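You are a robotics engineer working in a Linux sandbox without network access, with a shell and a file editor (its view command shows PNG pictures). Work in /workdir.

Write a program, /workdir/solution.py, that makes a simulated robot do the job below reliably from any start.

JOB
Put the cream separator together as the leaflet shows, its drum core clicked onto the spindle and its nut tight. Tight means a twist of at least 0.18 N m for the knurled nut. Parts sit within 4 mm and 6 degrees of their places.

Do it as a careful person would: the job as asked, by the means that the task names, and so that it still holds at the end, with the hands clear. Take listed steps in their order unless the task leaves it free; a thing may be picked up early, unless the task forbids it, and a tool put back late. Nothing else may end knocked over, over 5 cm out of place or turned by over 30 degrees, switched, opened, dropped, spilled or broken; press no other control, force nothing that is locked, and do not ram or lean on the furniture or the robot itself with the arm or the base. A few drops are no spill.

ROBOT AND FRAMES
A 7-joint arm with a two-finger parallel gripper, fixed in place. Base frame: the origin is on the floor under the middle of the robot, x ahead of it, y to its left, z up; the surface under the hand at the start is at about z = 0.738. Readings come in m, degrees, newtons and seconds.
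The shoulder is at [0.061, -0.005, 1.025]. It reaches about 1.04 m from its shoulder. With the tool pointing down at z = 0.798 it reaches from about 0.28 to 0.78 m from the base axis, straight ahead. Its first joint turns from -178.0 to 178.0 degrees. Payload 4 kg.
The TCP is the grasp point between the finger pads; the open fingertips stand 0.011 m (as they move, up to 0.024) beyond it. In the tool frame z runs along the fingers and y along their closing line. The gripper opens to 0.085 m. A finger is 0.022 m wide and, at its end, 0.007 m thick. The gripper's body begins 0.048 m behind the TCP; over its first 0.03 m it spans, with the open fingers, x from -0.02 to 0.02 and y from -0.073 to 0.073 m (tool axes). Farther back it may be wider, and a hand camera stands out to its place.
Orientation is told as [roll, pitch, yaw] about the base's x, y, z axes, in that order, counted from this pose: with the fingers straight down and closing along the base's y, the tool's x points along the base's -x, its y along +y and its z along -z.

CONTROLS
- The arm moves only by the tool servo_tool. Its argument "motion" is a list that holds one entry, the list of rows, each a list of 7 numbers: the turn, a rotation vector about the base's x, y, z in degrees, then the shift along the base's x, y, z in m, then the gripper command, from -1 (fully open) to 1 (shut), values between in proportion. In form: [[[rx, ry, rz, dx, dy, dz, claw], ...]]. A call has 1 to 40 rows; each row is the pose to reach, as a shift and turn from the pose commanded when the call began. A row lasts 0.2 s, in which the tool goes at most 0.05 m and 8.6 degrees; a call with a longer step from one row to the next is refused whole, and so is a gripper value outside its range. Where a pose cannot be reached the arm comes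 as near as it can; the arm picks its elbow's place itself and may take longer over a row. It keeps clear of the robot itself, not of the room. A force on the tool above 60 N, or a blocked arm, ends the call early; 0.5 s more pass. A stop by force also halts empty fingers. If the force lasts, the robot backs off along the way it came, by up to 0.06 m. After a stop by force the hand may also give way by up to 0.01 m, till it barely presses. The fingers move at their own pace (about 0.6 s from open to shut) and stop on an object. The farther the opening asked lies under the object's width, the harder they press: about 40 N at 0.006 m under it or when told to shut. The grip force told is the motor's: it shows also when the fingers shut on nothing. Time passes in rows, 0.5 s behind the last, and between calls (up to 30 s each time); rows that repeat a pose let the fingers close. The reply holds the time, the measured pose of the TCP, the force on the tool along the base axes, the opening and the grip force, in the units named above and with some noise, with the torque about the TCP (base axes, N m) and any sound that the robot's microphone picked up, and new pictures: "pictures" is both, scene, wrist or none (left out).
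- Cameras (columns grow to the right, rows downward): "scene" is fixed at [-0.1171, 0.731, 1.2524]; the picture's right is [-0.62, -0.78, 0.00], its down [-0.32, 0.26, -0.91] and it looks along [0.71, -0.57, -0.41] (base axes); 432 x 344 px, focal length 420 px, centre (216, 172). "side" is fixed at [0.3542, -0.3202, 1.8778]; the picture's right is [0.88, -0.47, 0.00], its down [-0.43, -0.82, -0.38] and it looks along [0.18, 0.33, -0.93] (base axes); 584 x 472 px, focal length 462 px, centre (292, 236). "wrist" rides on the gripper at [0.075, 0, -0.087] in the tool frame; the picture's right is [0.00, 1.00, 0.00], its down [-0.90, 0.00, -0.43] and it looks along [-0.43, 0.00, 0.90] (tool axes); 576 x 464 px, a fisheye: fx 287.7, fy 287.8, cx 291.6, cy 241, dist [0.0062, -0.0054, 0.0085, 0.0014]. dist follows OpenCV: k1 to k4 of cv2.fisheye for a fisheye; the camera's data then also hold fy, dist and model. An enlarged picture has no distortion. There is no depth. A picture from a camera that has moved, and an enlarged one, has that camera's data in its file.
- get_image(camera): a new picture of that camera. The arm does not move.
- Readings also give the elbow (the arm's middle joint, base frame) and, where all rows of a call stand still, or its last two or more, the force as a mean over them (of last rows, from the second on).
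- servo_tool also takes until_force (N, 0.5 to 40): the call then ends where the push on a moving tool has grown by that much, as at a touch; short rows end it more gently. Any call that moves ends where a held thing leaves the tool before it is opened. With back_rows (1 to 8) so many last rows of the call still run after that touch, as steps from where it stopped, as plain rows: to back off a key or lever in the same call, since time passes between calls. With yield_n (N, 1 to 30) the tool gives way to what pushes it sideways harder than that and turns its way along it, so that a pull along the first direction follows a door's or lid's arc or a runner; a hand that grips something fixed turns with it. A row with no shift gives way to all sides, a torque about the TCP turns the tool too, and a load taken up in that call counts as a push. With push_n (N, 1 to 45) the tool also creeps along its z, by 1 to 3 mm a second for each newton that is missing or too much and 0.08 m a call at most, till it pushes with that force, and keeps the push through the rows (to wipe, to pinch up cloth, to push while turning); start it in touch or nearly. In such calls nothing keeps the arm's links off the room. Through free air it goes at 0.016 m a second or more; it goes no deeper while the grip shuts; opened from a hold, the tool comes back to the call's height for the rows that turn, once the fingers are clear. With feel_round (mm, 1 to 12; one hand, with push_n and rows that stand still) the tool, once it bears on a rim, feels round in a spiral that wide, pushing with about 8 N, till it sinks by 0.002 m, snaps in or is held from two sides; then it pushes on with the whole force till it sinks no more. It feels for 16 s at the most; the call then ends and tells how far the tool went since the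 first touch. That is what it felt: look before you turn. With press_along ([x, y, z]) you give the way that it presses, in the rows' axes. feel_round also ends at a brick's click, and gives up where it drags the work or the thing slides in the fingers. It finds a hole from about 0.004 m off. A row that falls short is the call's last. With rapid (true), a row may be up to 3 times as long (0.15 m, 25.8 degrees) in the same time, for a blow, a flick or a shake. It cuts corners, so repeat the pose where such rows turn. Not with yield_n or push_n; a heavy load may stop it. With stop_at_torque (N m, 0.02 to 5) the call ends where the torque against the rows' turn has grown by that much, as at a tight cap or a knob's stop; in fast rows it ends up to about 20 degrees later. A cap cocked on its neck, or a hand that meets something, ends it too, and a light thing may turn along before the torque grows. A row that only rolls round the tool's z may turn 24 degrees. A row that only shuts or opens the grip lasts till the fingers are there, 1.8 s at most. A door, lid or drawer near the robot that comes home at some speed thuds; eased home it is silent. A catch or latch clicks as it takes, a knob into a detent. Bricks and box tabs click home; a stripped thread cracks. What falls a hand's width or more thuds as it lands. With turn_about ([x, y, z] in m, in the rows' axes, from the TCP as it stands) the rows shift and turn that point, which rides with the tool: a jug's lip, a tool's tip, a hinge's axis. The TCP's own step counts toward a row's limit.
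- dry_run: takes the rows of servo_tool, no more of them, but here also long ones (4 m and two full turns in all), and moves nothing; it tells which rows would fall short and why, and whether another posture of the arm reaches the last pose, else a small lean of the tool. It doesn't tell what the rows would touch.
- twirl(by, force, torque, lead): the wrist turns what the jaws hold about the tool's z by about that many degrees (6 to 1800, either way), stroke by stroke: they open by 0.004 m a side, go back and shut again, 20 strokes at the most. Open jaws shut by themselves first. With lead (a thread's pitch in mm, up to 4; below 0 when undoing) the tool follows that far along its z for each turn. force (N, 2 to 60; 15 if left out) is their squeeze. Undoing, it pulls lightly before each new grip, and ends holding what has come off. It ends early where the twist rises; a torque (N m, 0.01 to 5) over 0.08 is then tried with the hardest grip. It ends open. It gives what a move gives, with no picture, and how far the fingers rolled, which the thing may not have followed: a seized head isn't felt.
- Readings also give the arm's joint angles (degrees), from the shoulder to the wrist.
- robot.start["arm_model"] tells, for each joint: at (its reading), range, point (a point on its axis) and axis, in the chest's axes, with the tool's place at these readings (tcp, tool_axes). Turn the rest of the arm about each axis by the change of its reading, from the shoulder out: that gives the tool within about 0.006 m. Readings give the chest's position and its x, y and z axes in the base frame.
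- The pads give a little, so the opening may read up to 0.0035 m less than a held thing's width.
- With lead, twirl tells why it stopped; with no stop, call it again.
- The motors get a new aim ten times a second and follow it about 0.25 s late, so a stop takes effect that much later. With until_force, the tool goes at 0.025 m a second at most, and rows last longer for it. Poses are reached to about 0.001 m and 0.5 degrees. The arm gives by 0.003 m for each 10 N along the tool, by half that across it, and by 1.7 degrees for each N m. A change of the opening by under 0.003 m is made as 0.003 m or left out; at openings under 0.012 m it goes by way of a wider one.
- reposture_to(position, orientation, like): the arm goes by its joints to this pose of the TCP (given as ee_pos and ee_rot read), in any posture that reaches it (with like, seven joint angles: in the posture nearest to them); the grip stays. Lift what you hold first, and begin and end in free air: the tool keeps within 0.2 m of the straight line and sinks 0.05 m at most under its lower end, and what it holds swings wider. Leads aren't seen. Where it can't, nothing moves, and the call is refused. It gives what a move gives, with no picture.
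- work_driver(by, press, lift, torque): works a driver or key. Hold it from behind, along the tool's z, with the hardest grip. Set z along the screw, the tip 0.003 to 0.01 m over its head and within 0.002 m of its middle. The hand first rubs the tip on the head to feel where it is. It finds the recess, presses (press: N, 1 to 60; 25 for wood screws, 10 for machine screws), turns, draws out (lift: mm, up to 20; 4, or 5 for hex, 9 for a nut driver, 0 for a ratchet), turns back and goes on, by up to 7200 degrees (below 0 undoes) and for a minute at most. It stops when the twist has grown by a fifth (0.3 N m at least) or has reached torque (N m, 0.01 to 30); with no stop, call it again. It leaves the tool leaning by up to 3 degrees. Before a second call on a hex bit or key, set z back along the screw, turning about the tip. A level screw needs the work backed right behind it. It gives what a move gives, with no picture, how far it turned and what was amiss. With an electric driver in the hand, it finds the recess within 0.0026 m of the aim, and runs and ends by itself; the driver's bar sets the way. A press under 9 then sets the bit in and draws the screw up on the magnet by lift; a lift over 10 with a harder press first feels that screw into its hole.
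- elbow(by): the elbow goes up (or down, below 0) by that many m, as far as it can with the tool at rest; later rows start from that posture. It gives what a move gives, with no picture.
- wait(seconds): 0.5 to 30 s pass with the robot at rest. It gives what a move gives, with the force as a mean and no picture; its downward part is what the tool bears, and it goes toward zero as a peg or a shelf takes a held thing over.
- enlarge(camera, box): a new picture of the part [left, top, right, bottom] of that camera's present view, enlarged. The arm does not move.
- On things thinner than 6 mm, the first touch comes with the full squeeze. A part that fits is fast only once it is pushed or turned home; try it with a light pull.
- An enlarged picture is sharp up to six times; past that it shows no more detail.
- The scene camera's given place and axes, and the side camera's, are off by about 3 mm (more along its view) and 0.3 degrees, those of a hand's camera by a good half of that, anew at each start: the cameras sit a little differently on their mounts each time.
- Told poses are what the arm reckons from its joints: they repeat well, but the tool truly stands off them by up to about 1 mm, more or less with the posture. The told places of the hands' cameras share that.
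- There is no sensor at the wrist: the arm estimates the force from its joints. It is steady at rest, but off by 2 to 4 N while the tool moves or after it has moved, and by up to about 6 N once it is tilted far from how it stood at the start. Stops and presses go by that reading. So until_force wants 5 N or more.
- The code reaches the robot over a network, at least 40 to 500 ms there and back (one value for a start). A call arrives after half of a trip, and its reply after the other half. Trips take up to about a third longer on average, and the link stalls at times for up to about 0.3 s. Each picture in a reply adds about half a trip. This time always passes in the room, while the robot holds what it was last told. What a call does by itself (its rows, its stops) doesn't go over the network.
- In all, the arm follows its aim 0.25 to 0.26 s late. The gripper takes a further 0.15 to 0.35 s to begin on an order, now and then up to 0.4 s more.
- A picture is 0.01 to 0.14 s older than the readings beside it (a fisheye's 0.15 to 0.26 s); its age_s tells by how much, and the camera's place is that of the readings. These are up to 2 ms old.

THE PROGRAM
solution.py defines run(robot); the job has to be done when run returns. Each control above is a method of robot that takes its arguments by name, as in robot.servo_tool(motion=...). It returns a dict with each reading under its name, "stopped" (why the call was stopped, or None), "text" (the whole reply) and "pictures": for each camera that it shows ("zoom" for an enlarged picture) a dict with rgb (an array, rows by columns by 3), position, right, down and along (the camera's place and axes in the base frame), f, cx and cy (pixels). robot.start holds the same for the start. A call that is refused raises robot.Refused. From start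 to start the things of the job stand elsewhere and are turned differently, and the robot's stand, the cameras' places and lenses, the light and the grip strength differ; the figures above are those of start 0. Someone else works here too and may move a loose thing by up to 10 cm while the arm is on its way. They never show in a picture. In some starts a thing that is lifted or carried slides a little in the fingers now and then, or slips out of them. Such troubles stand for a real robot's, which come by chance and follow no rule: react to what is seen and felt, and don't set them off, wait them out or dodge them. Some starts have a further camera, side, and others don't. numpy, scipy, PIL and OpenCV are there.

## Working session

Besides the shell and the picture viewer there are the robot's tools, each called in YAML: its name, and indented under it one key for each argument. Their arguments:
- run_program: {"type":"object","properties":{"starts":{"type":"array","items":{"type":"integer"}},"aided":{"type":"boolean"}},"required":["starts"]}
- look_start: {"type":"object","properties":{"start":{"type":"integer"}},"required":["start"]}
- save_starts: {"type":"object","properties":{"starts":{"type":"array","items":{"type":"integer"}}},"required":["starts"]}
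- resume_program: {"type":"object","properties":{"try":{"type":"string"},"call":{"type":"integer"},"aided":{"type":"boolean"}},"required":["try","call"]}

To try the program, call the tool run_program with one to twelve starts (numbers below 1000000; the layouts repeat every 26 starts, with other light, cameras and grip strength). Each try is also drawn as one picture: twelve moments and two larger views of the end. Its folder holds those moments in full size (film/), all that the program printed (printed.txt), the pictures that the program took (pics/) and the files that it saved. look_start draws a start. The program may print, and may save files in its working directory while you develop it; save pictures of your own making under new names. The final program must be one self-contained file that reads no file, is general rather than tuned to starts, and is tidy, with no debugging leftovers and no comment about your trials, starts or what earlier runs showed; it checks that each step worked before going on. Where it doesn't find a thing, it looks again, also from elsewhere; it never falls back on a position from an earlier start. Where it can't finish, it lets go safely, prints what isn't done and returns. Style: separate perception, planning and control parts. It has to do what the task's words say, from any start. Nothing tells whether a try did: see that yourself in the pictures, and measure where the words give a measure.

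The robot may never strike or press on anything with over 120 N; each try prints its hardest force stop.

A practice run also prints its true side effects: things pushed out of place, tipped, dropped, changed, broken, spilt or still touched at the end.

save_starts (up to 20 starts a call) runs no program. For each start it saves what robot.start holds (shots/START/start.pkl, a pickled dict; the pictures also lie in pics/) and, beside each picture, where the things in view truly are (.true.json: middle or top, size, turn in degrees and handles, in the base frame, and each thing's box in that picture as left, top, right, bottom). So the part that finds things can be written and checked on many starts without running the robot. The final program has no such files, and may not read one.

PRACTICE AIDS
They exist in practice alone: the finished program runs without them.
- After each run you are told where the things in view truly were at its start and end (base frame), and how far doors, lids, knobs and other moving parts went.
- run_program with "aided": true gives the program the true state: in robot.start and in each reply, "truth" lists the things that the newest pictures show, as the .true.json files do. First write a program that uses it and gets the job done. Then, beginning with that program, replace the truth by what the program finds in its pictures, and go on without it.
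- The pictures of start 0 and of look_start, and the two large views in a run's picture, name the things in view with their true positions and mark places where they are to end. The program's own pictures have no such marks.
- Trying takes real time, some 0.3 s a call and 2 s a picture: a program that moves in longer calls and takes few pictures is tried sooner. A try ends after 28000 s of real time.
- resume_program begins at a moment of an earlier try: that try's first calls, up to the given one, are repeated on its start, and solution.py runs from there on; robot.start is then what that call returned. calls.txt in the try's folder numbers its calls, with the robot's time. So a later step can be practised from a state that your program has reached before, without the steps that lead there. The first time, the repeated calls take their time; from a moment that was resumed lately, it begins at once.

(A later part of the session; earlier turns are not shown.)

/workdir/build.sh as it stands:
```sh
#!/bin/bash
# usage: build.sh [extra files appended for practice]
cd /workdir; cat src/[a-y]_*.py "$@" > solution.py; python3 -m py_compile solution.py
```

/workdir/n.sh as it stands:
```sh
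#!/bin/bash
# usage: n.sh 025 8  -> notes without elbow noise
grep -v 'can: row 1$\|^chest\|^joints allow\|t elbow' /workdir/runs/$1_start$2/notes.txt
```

```bash
cd /workdir && cat src/d_search.py
```

```text
class Chart:
    """Wide views merged into maps of the work area as seen from above."""

    CELL = 1.5 * MM
    ORIGIN = np.array([-0.3, -0.8])
    SIZE = (1200, 960)

    def __init__(self, views):
        self.views = views
        self._rims = {}

    @classmethod
    def cells(cls, points):
        return (np.asarray(points)[..., :2] - cls.ORIGIN) / cls.CELL

    @classmethod
    def read(cls, image, points):
        """A map's values under the points."""
        cells = np.clip(np.rint(cls.cells(points))[..., ::-1], 0, np.array(cls.SIZE) - 1)
        return image[tuple(np.moveaxis(cells.astype(int), -1, 0))]

    @classmethod
    def disc(cls, radius):
        return cv2.getStructuringElement(cv2.MORPH_ELLIPSE, (2 * round(radius / cls.CELL) + 1,) * 2)

    def layers(self, height):
        """Each view redrawn onto the level at that height: its window, pixels and weights."""
        for view in self.views:
            middle = (self.cells(view.camera.p) // 8).astype(int)[::-1]
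            low, high = (np.clip(8 * (middle + half), 0, self.SIZE) for half in (-40, 40))
            rows, columns = np.mgrid[low[0]:high[0]:8, low[1]:high[1]:8] + 3.5
            points = np.dstack([columns * self.CELL + self.ORIGIN[0],
                                rows * self.CELL + self.ORIGIN[1], 0 * rows + height])
            steepness = unit(view.camera.p - points)[..., 2:] ** 4
            coarse = np.dstack([view.project(points), steepness]).astype(np.float32)
            fine = cv2.resize(coarse, None, fx=8, fy=8)
            weights = fine[..., 2] * View.sample(view.clear, fine[..., :2])
            yield view, np.s_[low[0]:high[0], low[1]:high[1]], fine[..., :2], weights

    def merged(self, height, measure, depth):
        total, weight = np.zeros((*self.SIZE, depth), np.float32), np.zeros(self.SIZE, np.float32)
        for view, window, pixels, weights in self.layers(height):
            total[window] += np.atleast_3d(measure(view, pixels)) * weights[..., None]
            weight[window] += weights
        return total / (weight[..., None] + 0.3)

    def colour(self, height, colour):
        return self.merged(
            height, lambda view, at: View.sample(colour_share(view.rgb, colour), at), 1)[..., 0]

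    @classmethod
    def ring(cls, radii):
        """A filter that takes the mean along circles of these radii, and each cell's angle."""
        half = int(max(radii) / cls.CELL) + 3
        rows, columns = np.mgrid[-half:half + 1, -half:half + 1]
        ring = sum(np.exp(-(np.hypot(rows, columns) - radius / cls.CELL) ** 2) / radius
                   for radius in radii)
        return ring / ring.sum(), np.arctan2(rows, columns)

    def circles(self, height, radii):
        """How well circles of these radii round each cell lie on edges."""
        if height not in self._rims:
            self._rims[height] = self.merged(
                height, lambda view, at: edge_field(View.sample(view.tones, at), 0.6, 1.0), 2)
        ring, angle = self.ring(radii)
        return sum(cv2.filter2D(self._rims[height][..., k], -1, ring * wave(2 * angle))
                   for k, wave in enumerate((np.cos, np.sin)))

    def red_circles(self, height, radii):
        """How well circles of these radii round each cell lie on thin red lines."""
        redness = self.merged(
            height, lambda view, at: View.sample(view.tones, at) @ [1, -1, 0], 1)[..., 0]
        lines = cv2.GaussianBlur(redness, (0, 0), 0.8) - cv2.GaussianBlur(redness, (0, 0), 2.5)
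        lines, aside = np.tanh(lines / 0.1), 5.5 * MM
        inner, on, outer = (cv2.filter2D(lines, -1, self.ring(radii + step)[0])
                            for step in (-aside, 0, aside))
        return np.minimum(on, -2 * np.maximum(inner, outer)).clip(0, 0.6)

    def bare(self, table):
        """Where the table top itself shows: there two views share its grain."""
        grains = []
        for view, window, pixels, weights in self.layers(table):
            grey = np.log(View.sample(view.tones, pixels).sum(-1) + 1)
            grain = cv2.GaussianBlur(grey, (0, 0), 0.8)
            grain -= cv2.medianBlur(cv2.medianBlur(grain, 5), 5)
            grains.append(np.zeros(self.SIZE, np.float32))
            grains[-1][window] = np.tanh(grain / 0.008) * (weights > 0.1)
        bare = np.zeros(self.SIZE, np.uint8)
        for a, b in itertools.combinations(grains, 2):
            bare |= cv2.blur(a * b, (15, 15)) > 0.31
        return bare

    @classmethod
    def table_top(cls, bare, things):
        """Where the table is bare, or covered by one of the things."""
        top = bare.copy()
        for thing in things:
            cv2.fillConvexPoly(top, cv2.convexHull(cls.cells(thing.points).astype(np.int32)), 1)
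        _, labels, stats, _ = cv2.connectedComponentsWithStats(cv2.dilate(top, cls.disc(3 * MM)))
        top[stats[labels, cv2.CC_STAT_AREA] * cls.CELL ** 2 < 0.01] = 0
        for operation in (cv2.MORPH_CLOSE, cv2.MORPH_OPEN):
            top = cv2.morphologyEx(top, operation, cls.disc(15 * MM))
        return top

    @classmethod
    def beyond(cls, top):
        """What isn't table top and lies past the table's near edge: anything may stand there."""
        fan = dict(center=tuple(cls.cells(SHOULDER)), maxRadius=900)
        rays = cv2.warpPolar(top, (900, 2000), flags=cv2.WARP_FILL_OUTLIERS, **fan)
        past = cv2.warpPolar(np.maximum.accumulate(rays, axis=1), cls.SIZE[::-1],
                             flags=cv2.WARP_FILL_OUTLIERS | cv2.WARP_INVERSE_MAP, **fan)
        return cv2.morphologyEx(past & ~top, cv2.MORPH_OPEN, cls.disc(15 * MM))

    @classmethod
    def peaks(cls, scores, count, apart=0.015):
        """The best places of a map, and their scores."""
        scores = scores.copy()
        for _ in range(count):
            _, score, _, cell = cv2.minMaxLoc(scores)
            yield cls.ORIGIN + np.array(cell) * cls.CELL, score
            cv2.circle(scores, cell, round(apart / cls.CELL), -1, -1)


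def best_views(views, point, count=3):
    showing = [view for view in views if view.shows(point[None])[0]]
    return sorted(showing, key=lambda view: np.linalg.norm(view.camera.p - point))[:count]


def colour_at(views, points, colour):
    """The share of that colour at the points, as a mean over the views that show each."""
    shown = np.array([view.shows(points) for view in views])
    shares = [colour_share(View.sample(view.rgb, view.project(points)), colour) for view in views]
    return np.sum(shares * shown, axis=0) / np.maximum(shown.sum(0), 1)


def swept(pose, probes):
    """The probes, turned about the pose's axis degree by degree."""
    return np.array([pose(probes @ turn(Z, angle).T) for angle in range(360)])


def patch_middle(values, width):
    """The angle at which a patch of that many degrees stands out most from what lies beside it."""
    apart = np.abs(wrap(np.arange(360)[:, None] - np.arange(360))) - width / 2
    contrast = -np.sign(apart) * np.clip(1 - np.abs(apart) / 12, 0, 1) @ values / 12
    return np.argmax(contrast), contrast.max()


def face_housing(view, housing):
    """Turns the housing's x axis to the middle of its dark label."""
    probes = np.array([(74.1, 0, 21), (73.5, 0, 32.5), (72.6, 0, 46.5)]) * MM
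    points = swept(housing.pose, probes)
    facing = unit(points - housing.pose.p)[..., :2] @ unit((view.camera.p - housing.pose.p)[:2])
    darkness = -np.log(View.sample(view.rgb, view.project(points))[..., 0] + 10)
    darkness -= np.percentile(darkness[facing > 0.3], 15)
    angle, contrast = patch_middle((darkness * (facing > 0.3)).mean(1), 80)
    return Thing(HOUSING, housing.pose * Pose(R=turn(Z, angle)), contrast)


def tube_angle(views, spout):
    """How far a spout's tube is turned from its x axis, or None if the tube doesn't show."""
    points = swept(spout.pose, SPOUT_TUBE.pose(np.arange(15, 60, 5)[:, None] * MM * Z))
    shares = colour_at(views, points, spout.shape.colour)
    beside = np.maximum(np.roll(shares, 13, axis=0), np.roll(shares, -13, axis=0))
    angle, contrast = patch_middle((shares * (1 - 0.7 * beside)).mean(1), 10)
    return angle if contrast > 0.15 else None


def colouring(thing, views):
    """How much of a thing shows its own colour; 1 for things that have none."""
    if thing.shape.colour is None or not views:
        return 1.0
    around = (thing.shape.points[::3, None] + 1.2 * MM * np.vstack([np.eye(3), -np.eye(3)])[None]
              - MM * Z).reshape(-1, 3)
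    inside = around[thing.shape.distance(around) < -0.4 * MM]
    return float(colour_at(views, thing.pose(inside), thing.shape.colour).mean())


def on_table(thing, table):
    """The same thing, raised or lowered until it rests on the table."""
    return thing.shifted((table - thing.points[:, 2].min()) * Z)


def best_of(things):
    return max(things, key=lambda thing: thing.match, default=None)


def borne_out(thing, views):
    """Whether close views show the thing: by its edges, and by its colour if it has one."""
    least = 0.45 if thing.shape in SPOUTS else 0.55 if thing.shape in (CHAMBER, HOPPER) else 0.64
    return thing.match > least and colouring(thing, views) > 0.3


def swivel(thing, axis, through):
    """A thing's turn about an axis through a point, as a motion."""
    return np.r_[np.cross(axis, thing.middle - through), axis]


def fit_spin(thing, views, freedoms, others=()):
    """Finds how far a thing that isn't round is spun about its own axis."""
    spin = swivel(thing, thing.pose.R[:, 2], thing.middle)
    if thing.shape is STOPPER:
        return best_of(fit(thing.spun(angle), views, [*freedoms, spin], [spin * 0.2], others)
                       for angle in range(-80, 100, 20))
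    angle = tube_angle(views, thing) if thing.shape in SPOUTS else None
    if angle is None:
        return thing
    return fit(thing.spun(angle), views, [*freedoms, spin], [spin * 0.04], others)


def fit_on_table(guess, views, reach, others=()):
    """Fits a thing that rests on the table: it can only shift and turn on it."""
    search = list(LEVEL * reach)
    if guess.shape is not STOPPER:
        return fit_spin(fit(guess, views, LEVEL, search, others), views, LEVEL, others)
    yaws = range(0, 180, 30) if guess.upright else [0]
    return best_of(fit(guess.turned(turn(Z, yaw)), views, [*LEVEL, YAW], [*search, YAW * 0.25],
                       others) for yaw in yaws)


def spot_housing(views, table):
    """Finds the motor housing; its foot tells the table's height."""
    chart, (height, radii), fits = Chart(views), HOUSING.signature, []
    for level in table + np.arange(-12, 13, 6) * MM:
        for place, _ in chart.peaks(chart.circles(level + height * MM, np.array(radii) * MM), 2):
            guess = Thing(HOUSING, Pose([*place, level]))
            showing = best_views(views, guess.middle)
            if len(showing) > 1:
                fits.append(fit(guess, showing, SHIFTS, SHIFTS * 4 * MM, finest=1.5 * MM))
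    return best_of(fits)


def stopper_guesses(chart, table):
    """Red patches at the height of a standing stopper's handle, and of a lying one's."""
    handle = 88 * MM * Z
    for attitude, yaws in ((np.eye(3), range(0, 180, 20)), (turn(X, 93), range(0, 360, 10))):
        level = on_table(Thing(STOPPER, Pose(R=attitude)), table).pose(handle)[2]
        red = chart.colour(level, "red")
        patches = cv2.GaussianBlur(red, (0, 0), 3.5) - cv2.GaussianBlur(red, (0, 0), 12)
        for place, score in chart.peaks(patches, 8):
            middle = np.append(place, level)
            views = best_views(chart.views, middle)
            things = [Thing(STOPPER, Pose(middle, turn(Z, yaw) @ attitude) * Pose(-handle))
                      for yaw in yaws]
            if score > 0.12:
                yield max(things, key=lambda thing: colouring(thing, views)), min(score, 0.3)


def guesses(shape, chart, table):
    if shape is STOPPER:
        yield from stopper_guesses(chart, table)
        return
    height, radii = shape.signature
    circles = chart.red_circles if shape is CORE else chart.circles
    for place, score in chart.peaks(circles(table + height * MM, np.array(radii) * MM), 8):
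        if score > 0.1:
            yield Thing(shape, Pose([*place, table])), score


def overlaps(thing, others):
    return any(level_distance(thing.middle, other.middle) < 0.7 * other.shape.radius
               or np.mean(other.distance(thing.points) < -2 * MM) > 0.05 for other in others)


def spot(shape, chart, table, known):
    """The things of that shape on the table apart from the known ones, the likeliest first."""
    found = []
    for guess, score in guesses(shape, chart, table):
        views = best_views(chart.views, guess.middle)
        if views and not overlaps(guess, known):
            thing = fit_on_table(guess, views, 3 * MM, known)
            thing.match = (thing.match + score) / 2 * min(1.0, 2 * colouring(thing, views))
            found.append(thing)
    return sorted(found, key=lambda thing: -thing.match)


def is_among(thing, others):
    return any(other.shape is thing.shape and np.linalg.norm(other.middle - thing.middle) < 6 * MM
               for other in others)


def take_stock(chart, table, shapes, fixed, phantoms):
    """Finds as many of the shapes on the table as it can. The plainest to see go first, so that
    their rims aren't taken for those of the others."""
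    found = []
    for shape in (HOPPER, MILK_SPOUT, CREAM_SPOUT, CHAMBER, FLOAT, HOOD, STAND, DISC, NUT, CORE,
                  STOPPER):
        for thing in spot(shape, chart, table, fixed + found) if shape in shapes else ():
            missing = shapes.count(shape) - [other.shape for other in found].count(shape)
            if missing and thing.match > 0.28:
                found += [] if overlaps(thing, found) or is_among(thing, phantoms) else [thing]
    return found


def stencils(shape, screen, eye, cell):
    """A shape in each attitude, and a filter for its outline on a screen that faces the eye."""
    distance = np.linalg.norm(eye - screen.p)
    tilts = range(0, 91 if shape is NUT else 181, 10)
    for tilt, spin in itertools.product(tilts, (0, 60, 120) if shape is STOPPER else (0,)):
        thing = Thing(shape, screen * Pose(-shape.height / 2 * Z)).spun(spin)
        thing = thing.turned(turn(screen.R[:, 0], tilt))
        points, directions = thing.outline(eye)
        points, plane = screen.local(points), [1, 1j, 0]
        places = points @ plane * distance / (distance - points[:, 2]) / cell
        doubled = -np.exp(2j * np.angle(directions @ screen.R @ plane)) / len(points)
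        half = int(np.abs(places).max()) + 2
        for angle in range(0, 360, 8):
            rotor, kernel = np.exp(1j * np.radians(angle)), np.zeros((2 * half + 1,) * 2, complex)
            cells = np.rint(places * rotor) + half * (1 + 1j)
            np.add.at(kernel, (cells.imag.astype(int), cells.real.astype(int)), doubled * rotor ** 2)
            yield thing.turned(turn(screen.R[:, 2], angle)), (kernel.real, kernel.imag)


def spot_fallen(shape, view, place, others):
    """The likeliest thing of that shape, in any attitude, within a few cm of a place."""
    middle, eye, cell = place + 0.5 * shape.size * Z, view.camera.p, shape.size / 28
    screen = Pose(middle, swing(Z, eye - middle))
    steps = np.arange(-0.045 - shape.size, 0.045 + shape.size, cell)
    shifts = np.dstack(np.meshgrid(steps, steps)) @ screen.R[:, :2].T
    pixels, unclaimed = view.project(middle + shifts), view.clear.copy()
    for trace in itertools.chain(*(lay_over(other, [view]) for other in others)):
        for pixel in trace.pixels[trace.hits()].astype(int).tolist():
            cv2.circle(unclaimed, pixel, int(2.5 * MM / trace.pixel), 0, -1)
    tones = cv2.GaussianBlur(view.tones, (0, 0), 0.35 * cell / view.pixel_size(middle))
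    field = edge_field(View.sample(tones, pixels), 0.7, 1.0)
    field *= View.sample(unclaimed, pixels)[..., None]
    found = []
    for thing, kernels in stencils(shape, screen, eye, cell):
        scores = sum(cv2.filter2D(field[..., k], -1, kernel, borderType=cv2.BORDER_CONSTANT)
                     for k, kernel in enumerate(kernels))
        _, score, _, (column, row) = cv2.minMaxLoc(scores)
        found.append(Thing(shape, thing.pose.shifted(shifts[row, column]), score))
    fits = []
    while found and len(fits) < 6:
        guess = best_of(found)
        found = [other for other in found if np.linalg.norm(other.middle - guess.middle) > 0.012
                 or angle_between(other.pose.R[:, 2], guess.pose.R[:, 2]) > 22]
        leans = [swivel(guess, axis, guess.middle) for axis in guess.pose.R.T[:2]]
        search = [*screen.R.T @ SHIFTS * [[cell], [cell], [0.025]], *np.multiply(leans, 0.12)]
        fits.append(fit(guess, [view], [*SHIFTS, *leans], search))
        fits[-1].match *= min(1.0, 2 * colouring(fits[-1], [view]))
    return fit_spin(best_of(fits), [view], SHIFTS)


def fit_again(guess, view, others):
    """Fits a resting thing once more in a close view: it keeps its tilt."""
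    freedoms, search = list(SHIFTS if guess.shape.radius > 0.05 else LEVEL), list(LEVEL * 5 * MM)
    if guess.upright:
        return fit_spin(fit(guess, [view], freedoms, search, others), [view], freedoms, others)
    return fit(guess, [view], [*freedoms, YAW], [*search, YAW * 0.08], others)


def fit_in_hand(guess, hand, view):
    """Fits a held thing. Between the pads it can slide two ways and pivot; it rolls but little."""
    pinch, closing, axis = hand(0.016 * Z), hand.R[:, 1], guess.pose.R[:, 2]
    pivot, roll = (swivel(guess, about, pinch) for about in (closing, unit(np.cross(closing, axis))))
    along_x, along_y, along_z = hand.R.T @ SHIFTS
    freedoms = [along_x, along_z, pivot, roll] + ([] if guess.shape is STOPPER else [along_y])
    search = np.array([along_x * 4 * MM, along_z * 4 * MM, pivot * 0.06])
    thing = fit(guess, [view], freedoms, [*search, roll * 0.03], finest=0.9 * MM)
    thing = fit_spin(thing, [view], freedoms)
    if thing.match < 0.75:
        wider = fit(guess, [view], freedoms, search * [[3], [4], [7]])
        wider = fit(wider, [view], freedoms, [*search / 2, roll * 0.05], finest=0.9 * MM)
        thing = best_of([thing, fit_spin(wider, [view], freedoms)])
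    return thing


def fit_freely(guess, views, others):
    """Fits a thing that may be shifted and tilted a little, and spun any way.

    The views disagree by up to a millimetre, so each is scored with a small shift of its own.
    """
    leans = np.array([swivel(guess, axis, guess.middle) for axis in guess.pose.R.T[:2]])
    freedoms, fits = [*SHIFTS, *leans], []
    shifts = [*LEVEL * 5 * MM, SHIFTS[2] * (5 * MM + UNFASTENED.get(guess.shape, 0) / 2)]
    for search in (shifts, [*shifts, *leans * 0.1]):
        thing = fit_spin(fit(guess, views, freedoms, search, others), views, freedoms, others)
        thing.match = np.mean([fit(thing, [view], LEVEL, others=others).match for view in views])
        fits.append(thing)
        if thing.match > 0.72:
            break
    return best_of(fits)


def stem_offset(view, seat):
    """How far the float lies off its seat. Seen down through the hopper's outlet, the top of its
    stem is a lighter disc in the dark."""
    steps = np.arange(-7, 7.1, 0.25) * MM
    shifts = np.array([(x, y, 0) for x in steps for y in steps])
    red = cv2.GaussianBlur(view.rgb[..., 0], (0, 0), 2)
    inner, outer = (View.sample(red, view.project(seat.crown + shifts[:, None] + r * spokes(72)))
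                    for r in (6.75 * MM, 7.25 * MM))
    drops = np.clip((inner - outer) / (inner + 1), 0, 1) * (inner < 0.6 * np.median(red))
    return shifts[np.argmax(np.mean(drops ** 2, axis=1))]


def calibrate(housing, views, pad_view):
    """How the camera sits on its mount, and where the housing stands.

    views show the housing, which is fixed, from several sides; pad_view shows the open fingers.
    """
    rows = [np.hstack([np.diag([1 / 0.002] * 3 + [1 / 0.003] * 3), np.zeros((6, 3))])]
    values = [np.zeros(6)]

    def note(view, seen, known=None):
        point = view.camera.local(seen)
        sight = view.told.R @ unit(point)
        weight = (np.eye(3) - 0.6 * np.outer(sight, sight)) / (0.3 * MM)
        by_turn = view.told.R @ np.cross(np.eye(3), point).T
        rows.append(weight @ np.hstack([view.told.R, by_turn, -np.eye(3) * (known is None)]))
        values.append(weight @ ((0 if known is None else known) - view.told(point)))

    hand = pad_view.told * CAMERA.inverse()
    pad_view.clear[:] = 1
    search = pad_view.told.R.T @ SHIFTS * np.array([[5], [5], [10]]) * MM
    pads = fit(Thing(OPEN_PADS, hand), [pad_view], SHIFTS, search, finest=0.6 * MM)
    if pads.match > 0.7:
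        note(pad_view, pads.pose.p, hand.p)
    rim = HOUSING.signature[0] * MM * Z
    sightings = [fit(housing, [view], SHIFTS, SHIFTS * 7 * MM) for view in views]
    seen = [(view, thing) for view, thing in zip(views, sightings) if thing.match > 0.35]
    for view, thing in seen:
        note(view, thing.pose(rim))
    solution = np.linalg.lstsq(np.vstack(rows), np.concatenate(values), rcond=None)[0]
    mount = Pose().nudged(solution[:6], np.zeros(3))
    return mount, Thing(HOUSING, Pose(solution[6:] - rim), len(seen) / len(views))
```

```bash
cd /workdir && ./build.sh src/z_debug.py && wc solution.py && cat dev/ed.py
```

```text
  2195  12321 104082 solution.py
import glob
def sub(old,new,count=1):
    hits=[p for p in glob.glob('/workdir/src/*.py') if old in open(p).read()]
    assert len(hits)==1,(len(hits),old[:60])
    s=open(hits[0]).read(); assert s.count(old)==count,(s.count(old),old[:60]); open(hits[0],'w').write(s.replace(old,new))
def span(start,end,new):
    hits=[p for p in glob.glob('/workdir/src/[a-y]*.py') if start in open(p).read()]
    assert len(hits)==1,(len(hits),start)
    s=open(hits[0]).read(); assert s.count(start)==1,start; a=s.index(start); b=s.index(end,a+1) if end else len(s); open(hits[0],'w').write(s[:a]+new+s[b:])
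```

run_program:
  starts: [29,8,25]

```text
start 29: the program ran to its end; ended at 907 s after 356 calls; force stops 0; side effects: none; picture: runs/032_start29/film.png
truly, at the start (base frame, m): cone disc middle [0.691, -0.037, 0.764], turned -71.0 degrees; cone disc middle [0.693, -0.18, 0.764], turned 36.0 degrees; cone disc middle [0.738, -0.272, 0.764], turned 33.0 degrees; drum hood middle [0.48, -0.021, 0.783], turned 160.0 degrees; milk spout middle [0.4, 0.243, 0.765], turned 124.0 degrees; cream spout middle [0.92, -0.266, 0.765], turned 146.0 degrees; float chamber middle [0.607, 0.278, 0.785], turned -57.0 degrees; orange float middle [0.554, 0.125, 0.762], turned -57.0 degrees; milk hopper middle [0.5, 0.424, 0.788], turned -58.0 degrees; red stopper middle [0.577, -0.118, 0.798], turned -40.0 degrees; drum core middle [0.804, 0.031, 0.795], turned 175.0 degrees; knurled nut middle [0.846, -0.102, 0.755], turned -130.0 degrees
truly, at the end (base frame, m): cone disc middle [0.678, 0.109, 0.863], turned -68.0 degrees; cone disc middle [0.678, 0.108, 0.851], turned 24.0 degrees; cone disc middle [0.678, 0.109, 0.875], turned 51.0 degrees; drum hood middle [0.678, 0.109, 0.869], turned 164.0 degrees; milk spout middle [0.66, 0.135, 0.854], turned 125.0 degrees; cream spout middle [0.694, 0.082, 0.88], turned -60.0 degrees; float chamber middle [0.677, 0.109, 0.926], turned -144.0 degrees; orange float middle [0.677, 0.108, 0.94], turned -114.0 degrees; milk hopper middle [0.678, 0.109, 0.995], turned -84.0 degrees; red stopper middle [0.678, 0.109, 1.009], turned -57.0 degrees; drum core middle [0.678, 0.108, 0.873], turned -167.0 degrees; knurled nut middle [0.678, 0.108, 0.91], turned -143.0 degrees
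The cream separator is put together.

start 8: the program ran to its end; ended at 1048 s after 425 calls; force stops 1, the hardest at 60 N; side effects: none; picture: runs/032_start8/film.png
truly, at the start (base frame, m): cone disc middle [0.549, -0.187, 0.749], turned -171.0 degrees; cone disc middle [0.54, -0.311, 0.749], turned 91.0 degrees; cone disc middle [0.593, -0.403, 0.749], turned 7.0 degrees; drum hood middle [0.53, -0.095, 0.769], turned -81.0 degrees; milk spout middle [0.484, 0.159, 0.75], turned 103.0 degrees; cream spout middle [0.769, -0.442, 0.75], turned 11.0 degrees; float chamber middle [0.668, 0.099, 0.77], turned -94.0 degrees; orange float middle [0.495, -0.003, 0.747], turned 110.0 degrees; milk hopper middle [0.638, 0.304, 0.773], turned -81.0 degrees; red stopper middle [0.619, -0.128, 0.783], turned 100.0 degrees; drum core middle [0.759, -0.158, 0.781], turned -33.0 degrees; knurled nut middle [0.566, -0.579, 0.74], turned 57.0 degrees
truly, at the end (base frame, m): cone disc middle [0.68, -0.062, 0.86], turned -162.0 degrees; cone disc middle [0.68, -0.061, 0.836], turned 114.0 degrees; cone disc middle [0.68, -0.062, 0.848], turned 31.0 degrees; drum hood middle [0.68, -0.062, 0.855], turned -72.0 degrees; milk spout middle [0.676, -0.031, 0.839], turned 99.0 degrees; cream spout middle [0.685, -0.092, 0.865], turned -81.0 degrees; float chamber middle [0.68, -0.061, 0.911], turned -175.0 degrees; orange float middle [0.68, -0.061, 0.925], turned 104.0 degrees; milk hopper middle [0.68, -0.061, 0.98], turned -100.0 degrees; red stopper middle [0.681, -0.062, 0.994], turned 99.0 degrees; drum core middle [0.68, -0.062, 0.859], turned 22.0 degrees; knurled nut middle [0.68, -0.062, 0.895], turned 82.0 degrees
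truly, parts that move: cherry stoner lever turns from 0 (shut) to 74 (open) degrees: -0 at the start, -0 to -0 on the way, -0 at the end
Setback: the milk hopper isn't where it was.
Setback: stopped in row 3: the force on the tool passed its limit at 60 N (the readings are from after the sto
The cream separator is put together.

start 25: the program ran to its end; ended at 1082 s after 496 calls; force stops 0; side effects: none; picture: runs/032_start25/film.png
truly, at the start (base frame, m): cone disc middle [0.43, 0.123, 0.749], turned 4.0 degrees; cone disc middle [0.5, 0.047, 0.749], turned 52.0 degrees; cone disc middle [0.593, 0.003, 0.749], turned -79.0 degrees; drum hood middle [0.315, 0.207, 0.769], turned 72.0 degrees; milk spout middle [0.214, 0.362, 0.75], turned 143.0 degrees; cream spout middle [0.78, 0.113, 0.75], turned 122.0 degrees; float chamber middle [0.345, 0.456, 0.77], turned -129.0 degrees; orange float middle [0.53, 0.18, 0.747], turned 170.0 degrees; milk hopper middle [0.091, 0.571, 0.773], turned -33.0 degrees; red stopper middle [0.386, 0.263, 0.783], turned -55.0 degrees; drum core middle [0.626, 0.244, 0.781], turned 135.0 degrees; knurled nut middle [0.699, -0.006, 0.74], turned 64.0 degrees; wiring chart middle [0.754, 0.419, 0.856], turned 141.0 degrees; separator leaflet middle [0.415, 0.684, 0.867], turned -39.0 degrees
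truly, at the end (base frame, m): cone disc middle [0.478, 0.333, 0.836], turned 25.0 degrees; cone disc middle [0.478, 0.333, 0.86], turned 88.0 degrees; cone disc middle [0.478, 0.333, 0.848], turned -44.0 degrees; drum hood middle [0.478, 0.333, 0.855], turned 63.0 degrees; milk spout middle [0.453, 0.353, 0.839], turned 138.0 degrees; cream spout middle [0.502, 0.313, 0.865], turned -40.0 degrees; float chamber middle [0.478, 0.333, 0.911], turned 160.0 degrees; orange float middle [0.478, 0.333, 0.925], turned -96.0 degrees; milk hopper middle [0.478, 0.332, 0.98], turned 175.0 degrees; red stopper middle [0.479, 0.332, 0.994], turned -40.0 degrees; drum core middle [0.477, 0.332, 0.859], turned 140.0 degrees; knurled nut middle [0.477, 0.332, 0.895], turned 87.0 degrees
The cream spout has shifted, and is fitted anew.
The cream separator is put together.
```

```bash
cd /workdir && ./n.sh 032 8 | grep -v '^    t' | cut -c1-170 | sed -n '1,400p' | awk '/plan float chamber n 9|plan orange/{f=1} f' | head -80
```

```text
plan float chamber n 9 r0.62 tw66 lean0 -> r0.62 tw-0 lean0 aside [-72.2 34.5 0.0] cost 2.20 cpu 0.24
plan orange float n 10 r0.43 tw0 lean0 -> r0.62 tw-0 lean0 aside [0.0 0.0 0.0] cost 0.00 cpu 0.16
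plan red stopper n 12 r0.58 tw-63 lean38 -> r0.62 tw104 lean38 aside [-30.5 -33.1 0.0] cost 10.31 cpu 0.22
stopover red stopper tilt 0.00 r0.57 tw-64 lean0 -> r0.54 tw-64 lean0 [536.7 -242.9 783.8] tilt 0.00 w 12.00 cost 5.22 cpu 0.60
stopover red stopper tilt 0.00 r0.57 tw-64 lean0 -> r0.54 tw-64 lean0 [536.7 -242.9 783.8] tilt 0.00 w 12.00 cost 5.22 cpu 0.62
  seen 47 [0.7 0.4 0.0] -3.00 m 0.91
  held 48 [0.4 -0.0 0.3] [0.1 -0.9 1.0] m 0.90
plan milk spout n 7 r0.48 tw33 lean30 -> r0.66 tw49 lean30 aside [0.0 0.0 0.0] cost 2.74 cpu 0.91
  seen 49 [0.0 -1.7 0.4] 0.09 m 0.73
  held 50 [-0.1 -1.0 3.0] [-1.8 -0.9 -1.4] m 0.59
  insp milk spout 51 [0.3 -0.4 -1.1] tilt 0.61 yaw -0.12 m 0.77 cpu 0.36
plan cream spout n 8 r0.76 tw57 lean20 -> r0.68 tw-63 lean20 aside [0.0 0.0 0.0] cost 2.27 cpu 0.19
  seen 53 [-1.1 -0.8 -0.1] 0.26 m 0.72
  held 54 [0.3 -0.3 0.0] [2.3 -1.0 0.0] m 0.57
  insp cream spout 55 [-0.1 0.5 -1.3] tilt 0.14 yaw 0.09 m 0.69 cpu 1.46
plan float chamber n 9 r0.62 tw66 lean0 -> r0.62 tw-0 lean0 aside [-72.2 34.5 0.0] cost 2.20 cpu 0.25
  seen 57 [0.3 -0.9 0.1] 0.00 m 0.90
  held 58 [0.1 -0.3 0.8] [-0.0 -0.1 0.0] m 0.87
  insp float chamber 59 [0.2 0.4 -0.6] tilt 0.51 yaw -0.00 m 0.75 cpu 0.16
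plan orange float n 10 r0.43 tw0 lean0 -> r0.62 tw-0 lean0 aside [0.0 0.0 0.0] cost 0.00 cpu 0.15
  seen 61 [0.6 -0.5 0.0] 0.00 m 0.95
  held 62 [-0.3 -0.5 0.6] [-0.2 0.1 -0.0] m 0.95
  insp orange float 63 [0.2 -0.2 -0.2] tilt 0.51 yaw -0.00 m 0.96 cpu 0.09
plan red stopper n 12 r0.53 tw26 lean10 -> r0.62 tw15 lean10 aside [0.0 0.0 0.0] cost 0.90 cpu 0.09
plan milk hopper n 11 r0.60 tw-37 lean14 -> r0.61 tw-8 lean14 aside [0.0 0.0 0.0] cost 0.57 cpu 0.29
  seen 65 [-0.1 -3.7 0.3] 0.00 m 0.15
!! Setback: the milk hopper isn't where it was.
  insp milk hopper 66 [-1.9 -1.9 -1.0] tilt 4.88 yaw -0.03 m 0.15 cpu 0.70
stock 68 hopper 621,389 0.47 stand 638,-305 0.54 stopper 536,-242 0.40 cpu 5.27
  tube 76 0.00 m 0.00
  tube 77 0.23 m 0.39
  insp float chamber 78 [0.2 -0.1 -1.0] tilt 0.35 yaw 0.00 m 0.71 cpu 0.80
  insp orange float 80 [0.4 0.1 -1.5] tilt 0.27 yaw 0.00 m 0.94 cpu 0.10
plan red stopper n 12 r0.53 tw28 lean10 -> r0.62 tw15 lean10 aside [0.0 0.0 0.0] cost 0.90 cpu 0.10
plan milk hopper n 11 r0.62 tw-43 lean17 -> r0.59 tw-22 lean17 aside [0.0 0.0 0.0] cost 3.43 cpu 0.64
  seen 82 [-0.1 -0.8 0.2] 0.00 m 0.81
  held 83 [-2.4 0.1 -0.6] [0.8 0.0 -0.1] m 0.73
  insp milk hopper 84 [-0.3 0.8 -1.1] tilt 0.11 yaw 0.00 m 0.86 cpu 0.14
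  tube 86 0.00 m 0.00
  tube 87 0.14 m 0.41
  peer 88 [-0.2 0.5 0.0]
  insp milk hopper 89 [-0.3 0.9 -1.0] tilt 0.35 yaw -0.00 m 0.86 cpu 0.13
plan red stopper n 12 r0.53 tw28 lean10 -> r0.62 tw15 lean10 aside [0.0 0.0 0.0] cost 0.90 cpu 0.09
  seen 91 [0.7 -1.8 0.0] -1.47 m 0.98
  held 92 [-0.5 0.0 1.0] [-0.2 0.1 0.1] m 0.94
  insp red stopper 93 [0.4 0.3 6.1] tilt 0.25 yaw -0.04 m 0.96 cpu 0.62
!! Setback: stopped in row 3: the force on the tool passed its limit at 60 N (the readings are from after the stop); the commanded pose is now the measured one.
  insp red stopper 95 [0.4 0.4 -9.3] tilt 0.64 yaw -0.25 m 0.95 cpu 0.63
stock 97 stand 638,-305 0.45 cpu 0.62
  insp red stopper 105 [0.5 0.4 -9.0] tilt 0.59 yaw -0.14 m 0.94 cpu 0.60
  tube 107 0.00 m 0.00
  tube 108 -0.01 m 0.38
  insp milk hopper 109 [0.4 0.4 -1.2] tilt 0.51 yaw -0.00 m 0.69 cpu 0.54
!! The cream separator is put together.
end cpu 51.05 pictures 111
```

```bash
cd /workdir && ./n.sh 032 25 | grep -v '^    t' | cut -c1-150 | awk '/plan cream spout n 8/{f=1} f' | head -90
```

```text
plan cream spout n 8 r0.69 tw-63 lean0 -> r0.60 tw100 lean0 aside [0.0 0.0 0.0] cost 0.98 cpu 0.24
  seen 52 [0.0 -2.0 0.5] 0.00 m 0.81
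  held 53 [0.4 1.2 -0.3] [-2.0 0.6 -0.0] m 0.64
  insp cream spout 54 [-0.1 -0.1 -0.0] tilt 0.05 yaw 0.79 m 0.74 cpu 0.36
plan float chamber n 9 r0.54 tw47 lean0 -> r0.53 tw-4 lean0 aside [-12.9 43.1 0.0] cost 1.37 cpu 0.24
  seen 56 [-0.5 -1.5 0.3] 0.00 m 0.82
  held 57 [-0.4 0.2 0.2] [-0.0 0.1 0.0] m 0.90
  insp float chamber 58 [-0.6 0.5 0.1] tilt 0.21 yaw 0.00 m 0.80 cpu 0.17
plan orange float n 10 r0.51 tw-81 lean0 -> r0.53 tw-4 lean0 aside [0.0 0.0 0.0] cost 0.46 cpu 0.21
  seen 60 [-1.2 -0.8 0.0] 0.00 m 0.93
  held 61 [0.2 -0.2 -0.6] [0.0 0.6 -0.0] m 0.96
  insp orange float 62 [0.5 1.2 -0.1] tilt 0.27 yaw -0.00 m 0.97 cpu 0.10
plan milk hopper n 11 r0.50 tw111 lean14 -> r0.52 tw3 lean14 aside [0.0 0.0 0.0] cost 1.36 cpu 0.42
  seen 64 [-0.6 -1.3 0.8] 0.00 m 0.79
  held 65 [-1.7 0.5 -0.2] [0.5 0.2 0.0] m 0.71
  insp milk hopper 66 [0.6 0.7 -0.4] tilt 0.71 yaw -0.00 m 0.66 cpu 0.73
  tube 68 0.00 m 0.00
  tube 69 5.02 m 0.56
!! The cream spout has shifted, and is fitted anew.
  insp milk hopper 70 [0.4 0.9 -0.4] tilt 0.68 yaw -0.00 m 0.73 cpu 0.14
stopover milk hopper tilt 0.68 r0.52 tw3 lean14 -> r0.67 tw5 lean14 [745.0 0.0 773.5] tilt 0.00 w 3.00 cost 0.44 cpu 4.85
  seen 72 [-0.9 0.1 0.9] 0.00 m 0.75
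  held 73 [-5.5 1.8 2.9] [0.6 0.9 0.0] m 0.78
  insp orange float 74 [0.5 0.6 -0.4] tilt 0.20 yaw -0.00 m 0.94 cpu 0.10
stopover orange float tilt 0.20 r0.54 tw-4 lean0 -> r0.56 tw41 lean0 [314.2 499.0 747.3] tilt 0.00 w 14.00 cost 0.15 cpu 0.65
  seen 76 [-0.7 -0.4 0.0] 0.00 m 0.90
  held 77 [0.1 -0.1 -0.5] [-0.4 0.4 -0.0] m 0.90
  insp float chamber 78 [-0.8 0.0 0.3] tilt 0.21 yaw -0.00 m 0.80 cpu 0.15
stopover float chamber tilt 0.21 r0.53 tw-4 lean0 -> r0.69 tw-49 lean0 [711.5 211.7 770.4] tilt 0.00 w 76.00 cost 0.16 cpu 0.74
  seen 80 [-0.2 0.0 0.7] 0.00 m 0.85
  held 81 [0.1 -0.3 -1.8] [0.2 -1.3 0.0] m 0.93
  insp cream spout 82 [-1.1 -0.5 -0.8] tilt 0.88 yaw 3.19 m 0.65 cpu 1.56
  tube 84 0.00 m 0.00
plan cream spout n 8 r0.55 tw-22 lean0 -> r0.56 tw-25 lean1 aside [0.0 0.0 0.0] cost 2.48 cpu 0.77
  seen 85 [-0.4 0.0 1.0] -0.12 m 0.76
  held 86 [-0.2 -0.9 -0.4] [2.1 -0.7 -0.3] m 0.80
  insp cream spout 87 [0.4 1.0 -0.0] tilt 0.45 yaw -0.00 m 0.73 cpu 0.37
plan float chamber n 9 r0.69 tw-49 lean0 -> r0.53 tw-4 lean0 aside [0.0 0.0 0.0] cost 0.16 cpu 0.28
  seen 89 [-0.5 -0.4 1.3] 0.00 m 0.94
  held 90 [0.6 -0.5 0.9] [0.4 0.1 -0.0] m 0.90
  insp float chamber 91 [0.9 0.1 -0.3] tilt 0.16 yaw 0.00 m 0.71 cpu 0.94
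plan orange float n 10 r0.56 tw41 lean0 -> r0.53 tw-4 lean0 aside [0.0 0.0 0.0] cost 0.15 cpu 0.19
  seen 93 [0.8 0.3 0.0] 0.00 m 0.98
  held 94 [-0.3 -0.0 -0.0] [-0.2 0.4 0.0] m 0.97
  insp orange float 95 [0.3 1.1 0.2] tilt 0.17 yaw -0.00 m 0.97 cpu 0.10
plan milk hopper n 11 r0.67 tw5 lean14 -> r0.52 tw3 lean14 aside [0.0 0.0 0.0] cost 0.47 cpu 0.20
  seen 97 [1.7 3.2 0.1] 0.00 m 0.85
  held 98 [-4.7 0.0 -0.9] [0.6 0.7 -0.0] m 0.75
  insp milk hopper 99 [0.4 -0.3 -0.3] tilt 0.60 yaw -0.00 m 0.73 cpu 0.15
  tube 101 0.00 m 0.00
  tube 102 0.89 m 0.36
  peer 103 [0.2 1.2 0.0]
  insp milk hopper 104 [0.4 -0.6 0.5] tilt 0.01 yaw 0.00 m 0.81 cpu 0.14
plan red stopper n 12 r0.48 tw57 lean0 -> r0.53 tw11 lean0 aside [0.0 0.0 0.0] cost 0.24 cpu 0.07
  seen 106 [-1.1 0.6 0.0] -0.03 m 0.95
  held 107 [-0.1 -0.0 -0.4] [-0.6 0.1 0.4] m 0.96
  insp red stopper 108 [1.0 0.6 7.3] tilt 0.04 yaw 0.22 m 0.95 cpu 0.63
  insp red stopper 110 [0.5 0.2 -8.9] tilt 0.20 yaw 0.35 m 0.97 cpu 0.62
  tube 112 0.00 m 0.00
  tube 113 1.04 m 0.35
  insp milk hopper 114 [0.6 0.1 -0.2] tilt 0.38 yaw -0.00 m 0.62 cpu 0.56
!! The cream separator is put together.
end cpu 57.29 pictures 116
```

```bash
cd /workdir && ./n.sh 032 8 | cut -c1-200 | awk '/insp red stopper 93/{f=1} f' | head -24; echo; ./n.sh 032 25 | cut -c1-170 | awk '/insp cream spout 54/{f=1} f' | head -64
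```

```text
  insp red stopper 93 [0.4 0.3 6.1] tilt 0.25 yaw -0.04 m 0.96 cpu 0.62
    t 948.00 n 12  p [685.4 -60.0 1104.5] err [0.3 0.9 0.2] F [0.4 0.4 -0.2] w 0.0  
    t 949.80 n 5  p [685.1 -61.3 1087.0] err [-0.0 -0.4 0.7] F [-0.4 1.6 -0.2] w 0.0  
    t 951.20 n 2  p [684.9 -62.0 1082.8] err [-0.2 -1.1 4.5] F [0.9 1.7 4.6] w 0.0  
    t 952.50 n 2  p [685.2 -61.1 1081.9] err [0.1 -0.2 7.6] F [0.7 0.6 8.8] w 0.0  
    t 953.70 n 2  p [685.1 -61.5 1077.2] err [-0.0 -0.6 6.9] F [-0.4 0.6 9.5] w 0.0  
    t 954.90 n 2  p [685.4 -61.5 1075.0] err [0.3 -0.6 8.7] F [-0.3 0.2 10.5] w 0.0  
    t 956.10 n 2  p [685.1 -61.1 1071.1] err [-0.0 -0.2 8.8] F [-0.2 0.1 10.8] w 0.0  
    t 957.30 n 2  p [685.2 -61.4 1068.3] err [0.1 -0.5 10.0] F [-0.8 -0.1 13.1] w 0.0  
    t 958.60 n 2  p [685.1 -61.8 1068.3] err [-0.0 -0.9 14.0] F [-1.4 -0.1 17.5] w 0.0  
    t 959.90 n 8  p [684.9 -61.5 1068.4] err [-0.2 -0.6 -35.9] F [-0.4 2.0 0.7] w 0.0 stopped in row 3: the force on the tool passed its limit at 60 N (the readi 
!! Setback: stopped in row 3: the force on the tool passed its limit at 60 N (the readings are from after the stop); the commanded pose is now the measured one.
    t 962.10 n 7  p [684.5 -61.7 1097.9] err [-0.4 -0.3 -0.5] F [-0.6 1.6 0.2] w 0.0  
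    t 966.60 n 12  p [628.9 14.2 1138.8] err [0.8 -0.4 0.3] F [0.3 2.3 -0.1] w 85.2  
    t 973.30 n 19  p [614.5 -125.5 1138.7] err [0.2 -0.1 0.2] F [0.4 0.6 -1.1] w 85.2  
  insp red stopper 95 [0.4 0.4 -9.3] tilt 0.64 yaw -0.25 m 0.95 cpu 0.63
    t 978.90 n 12  p [388.9 -4.5 1107.6] err [-1.1 0.3 -0.7] F [2.2 2.3 -0.5] w 85.2  
    t 981.80 n 2  p [389.6 -4.7 1108.6] err [-0.4 0.1 0.3] F [0.0 0.8 -0.4] w 85.2  
    t 984.90 n 9  p [353.5 -151.2 1108.6] err [0.1 -0.2 0.3] F [1.4 0.4 -0.3] w 85.2  
    t 988.00 n 9  p [244.0 -273.5 1108.3] err [-0.4 0.2 -0.0] F [0.3 0.6 -0.7] w 85.2  
    t 992.10 n 12  p [389.8 -489.3 1107.3] err [0.2 0.0 -1.0] F [0.8 1.8 1.0] w 85.2  
    t 995.90 n 12  p [573.3 -291.4 1108.3] err [0.5 0.3 -0.0] F [-0.8 1.3 -0.9] w 85.2  
    t 999.60 n 12  p [649.2 -33.3 1108.7] err [0.1 -0.0 0.4] F [1.1 -1.2 0.9] w 85.2  
    t 1003.10 n 11  p [611.5 209.3 1108.4] err [-0.2 0.1 0.1] F [-2.0 -0.4 -1.6] w 85.2  

  insp cream spout 54 [-0.1 -0.1 -0.0] tilt 0.05 yaw 0.79 m 0.74 cpu 0.36
plan float chamber n 9 r0.54 tw47 lean0 -> r0.53 tw-4 lean0 aside [-12.9 43.1 0.0] cost 1.37 cpu 0.24
    t 563.60 n 16  p [332.4 501.6 838.8] err [-0.2 -0.1 -0.6] F [0.3 -0.2 1.1] w 84.8  
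  seen 56 [-0.5 -1.5 0.3] 0.00 m 0.82
    t 565.60 n 7  p [345.8 456.6 840.1] err [0.8 -0.6 0.4] F [0.0 0.8 -1.1] w 84.8  
    t 569.40 n 16 feel p [345.0 457.5 794.1] err [-0.0 0.3 0.0] F [1.0 -1.0 2.5] w 84.8  
    t 571.50 n 1  p [345.0 457.5 794.5] err [-0.0 0.3 0.4] F [1.6 -2.1 1.7] w 75.6  
    t 574.40 n 12  p [331.6 500.1 815.9] err [-0.6 -0.2 -0.2] F [2.6 -1.0 -2.4] w 75.6  
    t 579.10 n 20  p [478.3 333.3 999.8] err [-0.2 0.4 -0.1] F [0.7 0.8 0.7] w 75.6  
  held 57 [-0.4 0.2 0.2] [-0.0 0.1 0.0] m 0.90
    t 581.00 n 6  p [478.7 333.4 983.0] err [-0.0 0.1 -0.1] F [0.1 -1.5 1.0] w 75.6  
    t 585.00 n 17 feel p [479.2 334.0 935.4] err [0.5 0.7 2.4] F [-0.4 -1.7 6.4] w 75.6  
    t 585.70 n 1  p [478.5 333.2 934.9] err [-0.2 -0.1 -0.5] F [1.5 -0.8 -1.9] w 75.6  
    t 586.70 n 1  p [478.8 333.3 936.0] err [0.1 0.0 0.6] F [1.9 -1.7 -0.9] w 84.8  
    t 588.80 n 8  p [478.3 333.0 985.9] err [-0.4 -0.3 0.5] F [0.1 -0.8 -0.9] w 84.8  
    t 592.80 n 12  p [384.7 352.6 1044.3] err [-0.1 0.6 0.2] F [-0.1 -0.2 -1.2] w 84.8  
    t 598.20 n 19  p [476.6 237.1 1044.4] err [0.6 -0.3 0.3] F [1.0 -0.1 -2.3] w 84.8  
  insp float chamber 58 [-0.6 0.5 0.1] tilt 0.21 yaw 0.00 m 0.80 cpu 0.17
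plan orange float n 10 r0.51 tw-81 lean0 -> r0.53 tw-4 lean0 aside [0.0 0.0 0.0] cost 0.46 cpu 0.21
    t 604.90 n 28  p [531.5 181.2 806.3] err [-0.5 -0.3 0.0] F [0.9 -0.6 1.6] w 24.8  
  seen 60 [-1.2 -0.8 0.0] 0.00 m 0.93
    t 605.80 n 1  p [530.6 181.1 806.5] err [-0.2 0.4 0.2] F [-0.4 -0.3 0.2] w 24.8  
    t 608.80 n 12 feel p [531.2 181.2 772.1] err [0.4 0.5 -0.8] F [1.1 0.5 1.2] w 24.8  
    t 610.10 n 1  p [531.3 181.2 772.1] err [0.5 0.5 -0.8] F [1.2 0.5 1.4] w 14.0  
    t 611.90 n 6  p [531.1 181.3 794.5] err [0.3 0.6 -0.4] F [0.5 -1.2 -1.0] w 14.0  
    t 616.60 n 20  p [478.5 333.1 1012.9] err [0.0 0.2 -0.8] F [2.6 -2.6 -0.4] w 14.0  
  held 61 [0.2 -0.2 -0.6] [0.0 0.6 -0.0] m 0.96
    t 618.60 n 6  p [478.7 332.8 996.2] err [0.2 0.1 0.1] F [0.4 -0.5 1.3] w 14.0  
    t 622.30 n 16 feel p [478.6 333.0 950.4] err [0.1 0.3 2.1] F [-0.3 0.0 4.7] w 14.0  
    t 623.10 n 1  p [478.7 333.0 950.4] err [0.2 0.3 0.0] F [0.2 0.3 1.9] w 14.0  
    t 624.20 n 1  p [478.7 333.1 950.3] err [0.2 0.4 -0.1] F [0.1 0.1 1.3] w 24.8  
    t 626.40 n 8  p [478.5 332.8 1001.3] err [-0.0 0.0 0.9] F [1.3 -0.3 0.3] w 24.8  
    t 630.70 n 12  p [392.3 350.5 1015.8] err [-0.0 0.1 -0.1] F [0.6 -0.8 -0.1] w 85.3  
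    t 636.10 n 19  p [476.6 244.6 1015.5] err [0.4 -0.4 -0.4] F [-0.1 -0.2 -0.7] w 85.3  
  insp orange float 62 [0.5 1.2 -0.1] tilt 0.27 yaw -0.00 m 0.97 cpu 0.10
plan milk hopper n 11 r0.50 tw111 lean14 -> r0.52 tw3 lean14 aside [0.0 0.0 0.0] cost 1.36 cpu 0.42
    t 642.00 n 23  p [116.6 481.1 862.2] err [-0.2 0.2 -0.1] F [0.8 -0.5 0.7] w 16.4  
  seen 64 [-0.6 -1.3 0.8] 0.00 m 0.79
    t 642.90 n 1  p [115.9 479.9 863.6] err [-0.4 0.3 0.5] F [1.6 -1.0 0.1] w 16.4  
    t 647.50 n 20 feel p [112.2 492.5 807.0] err [-0.5 -0.5 -0.3] F [-0.7 0.0 1.1] w 16.4  
    t 648.60 n 1  p [112.1 492.6 807.4] err [-0.6 -0.4 0.1] F [0.0 -0.3 0.5] w 4.8  
    t 650.40 n 6  p [112.6 492.7 829.5] err [-0.1 -0.3 0.2] F [-0.3 -0.8 -2.3] w 4.8  
    t 657.90 n 34  p [414.9 385.0 1058.5] err [-0.9 -0.5 0.1] F [-0.4 -1.2 -1.8] w 4.8  
  held 65 [-1.7 0.5 -0.2] [0.5 0.2 0.0] m 0.71
    t 660.10 n 6  p [416.2 387.1 1040.7] err [-0.3 -0.1 -0.4] F [0.1 -1.0 -0.5] w 4.8  
    t 662.70 n 10 feel p [416.5 387.6 1014.0] err [0.0 0.4 2.9] F [0.6 0.5 5.4] w 4.8  
    t 663.40 n 1  p [416.5 387.6 1014.1] err [0.0 0.4 0.1] F [1.6 0.9 2.3] w 4.8  
    t 664.40 n 1  p [416.5 387.5 1014.0] err [0.0 0.3 0.0] F [1.4 0.9 1.8] w 16.8  
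    t 666.50 n 8  p [406.3 395.5 1064.5] err [-0.3 -0.0 0.5] F [-0.4 0.4 -0.2] w 16.8  
    t 671.30 n 14  p [381.1 353.1 1126.4] err [0.2 0.3 0.2] F [-0.5 1.2 -0.4] w 84.8  
    t 676.70 n 19  p [475.5 232.9 1126.8] err [-0.4 -0.5 0.6] F [0.3 -1.1 -0.5] w 84.8  
  insp milk hopper 66 [0.6 0.7 -0.4] tilt 0.71 yaw -0.00 m 0.66 cpu 0.73
    t 683.80 n 24  p [309.5 212.8 961.6] err [0.1 0.5 -1.1] F [0.9 0.4 2.4] w 84.8  
  tube 68 0.00 m 0.00
  tube 69 5.02 m 0.56
!! The cream spout has shifted, and is fitted anew.
    t 688.00 n 12  p [380.5 352.8 1126.5] err [-0.4 0.0 0.3] F [-1.1 -0.5 -0.2] w 84.8  
    t 693.50 n 19  p [475.5 233.0 1125.9] err [-0.4 -0.4 -0.3] F [0.2 -0.4 -0.9] w 84.8  
  insp milk hopper 70 [0.4 0.9 -0.4] tilt 0.68 yaw -0.00 m 0.73 cpu 0.14
stopover milk hopper tilt 0.68 r0.52 tw3 lean14 -> r0.67 tw5 lean14 [745.0 0.0 773.5] tilt 0.00 w 3.00 cost 0.44 cpu 4.85
    t 701.80 n 13  p [406.3 394.6 1070.2] err [0.3 0.3 0.4] F [0.2 -1.1 0.1] w 16.8  
  seen 72 [-0.9 0.1 0.9] 0.00 m 0.75
    t 702.70 n 1  p [405.6 394.0 1070.3] err [0.5 -0.3 -0.4] F [0.8 -0.8 0.0] w 16.8  
    t 707.20 n 20 feel p [415.6 385.8 1014.9] err [0.2 0.2 0.3] F [0.7 -0.3 1.4] w 16.8  
```

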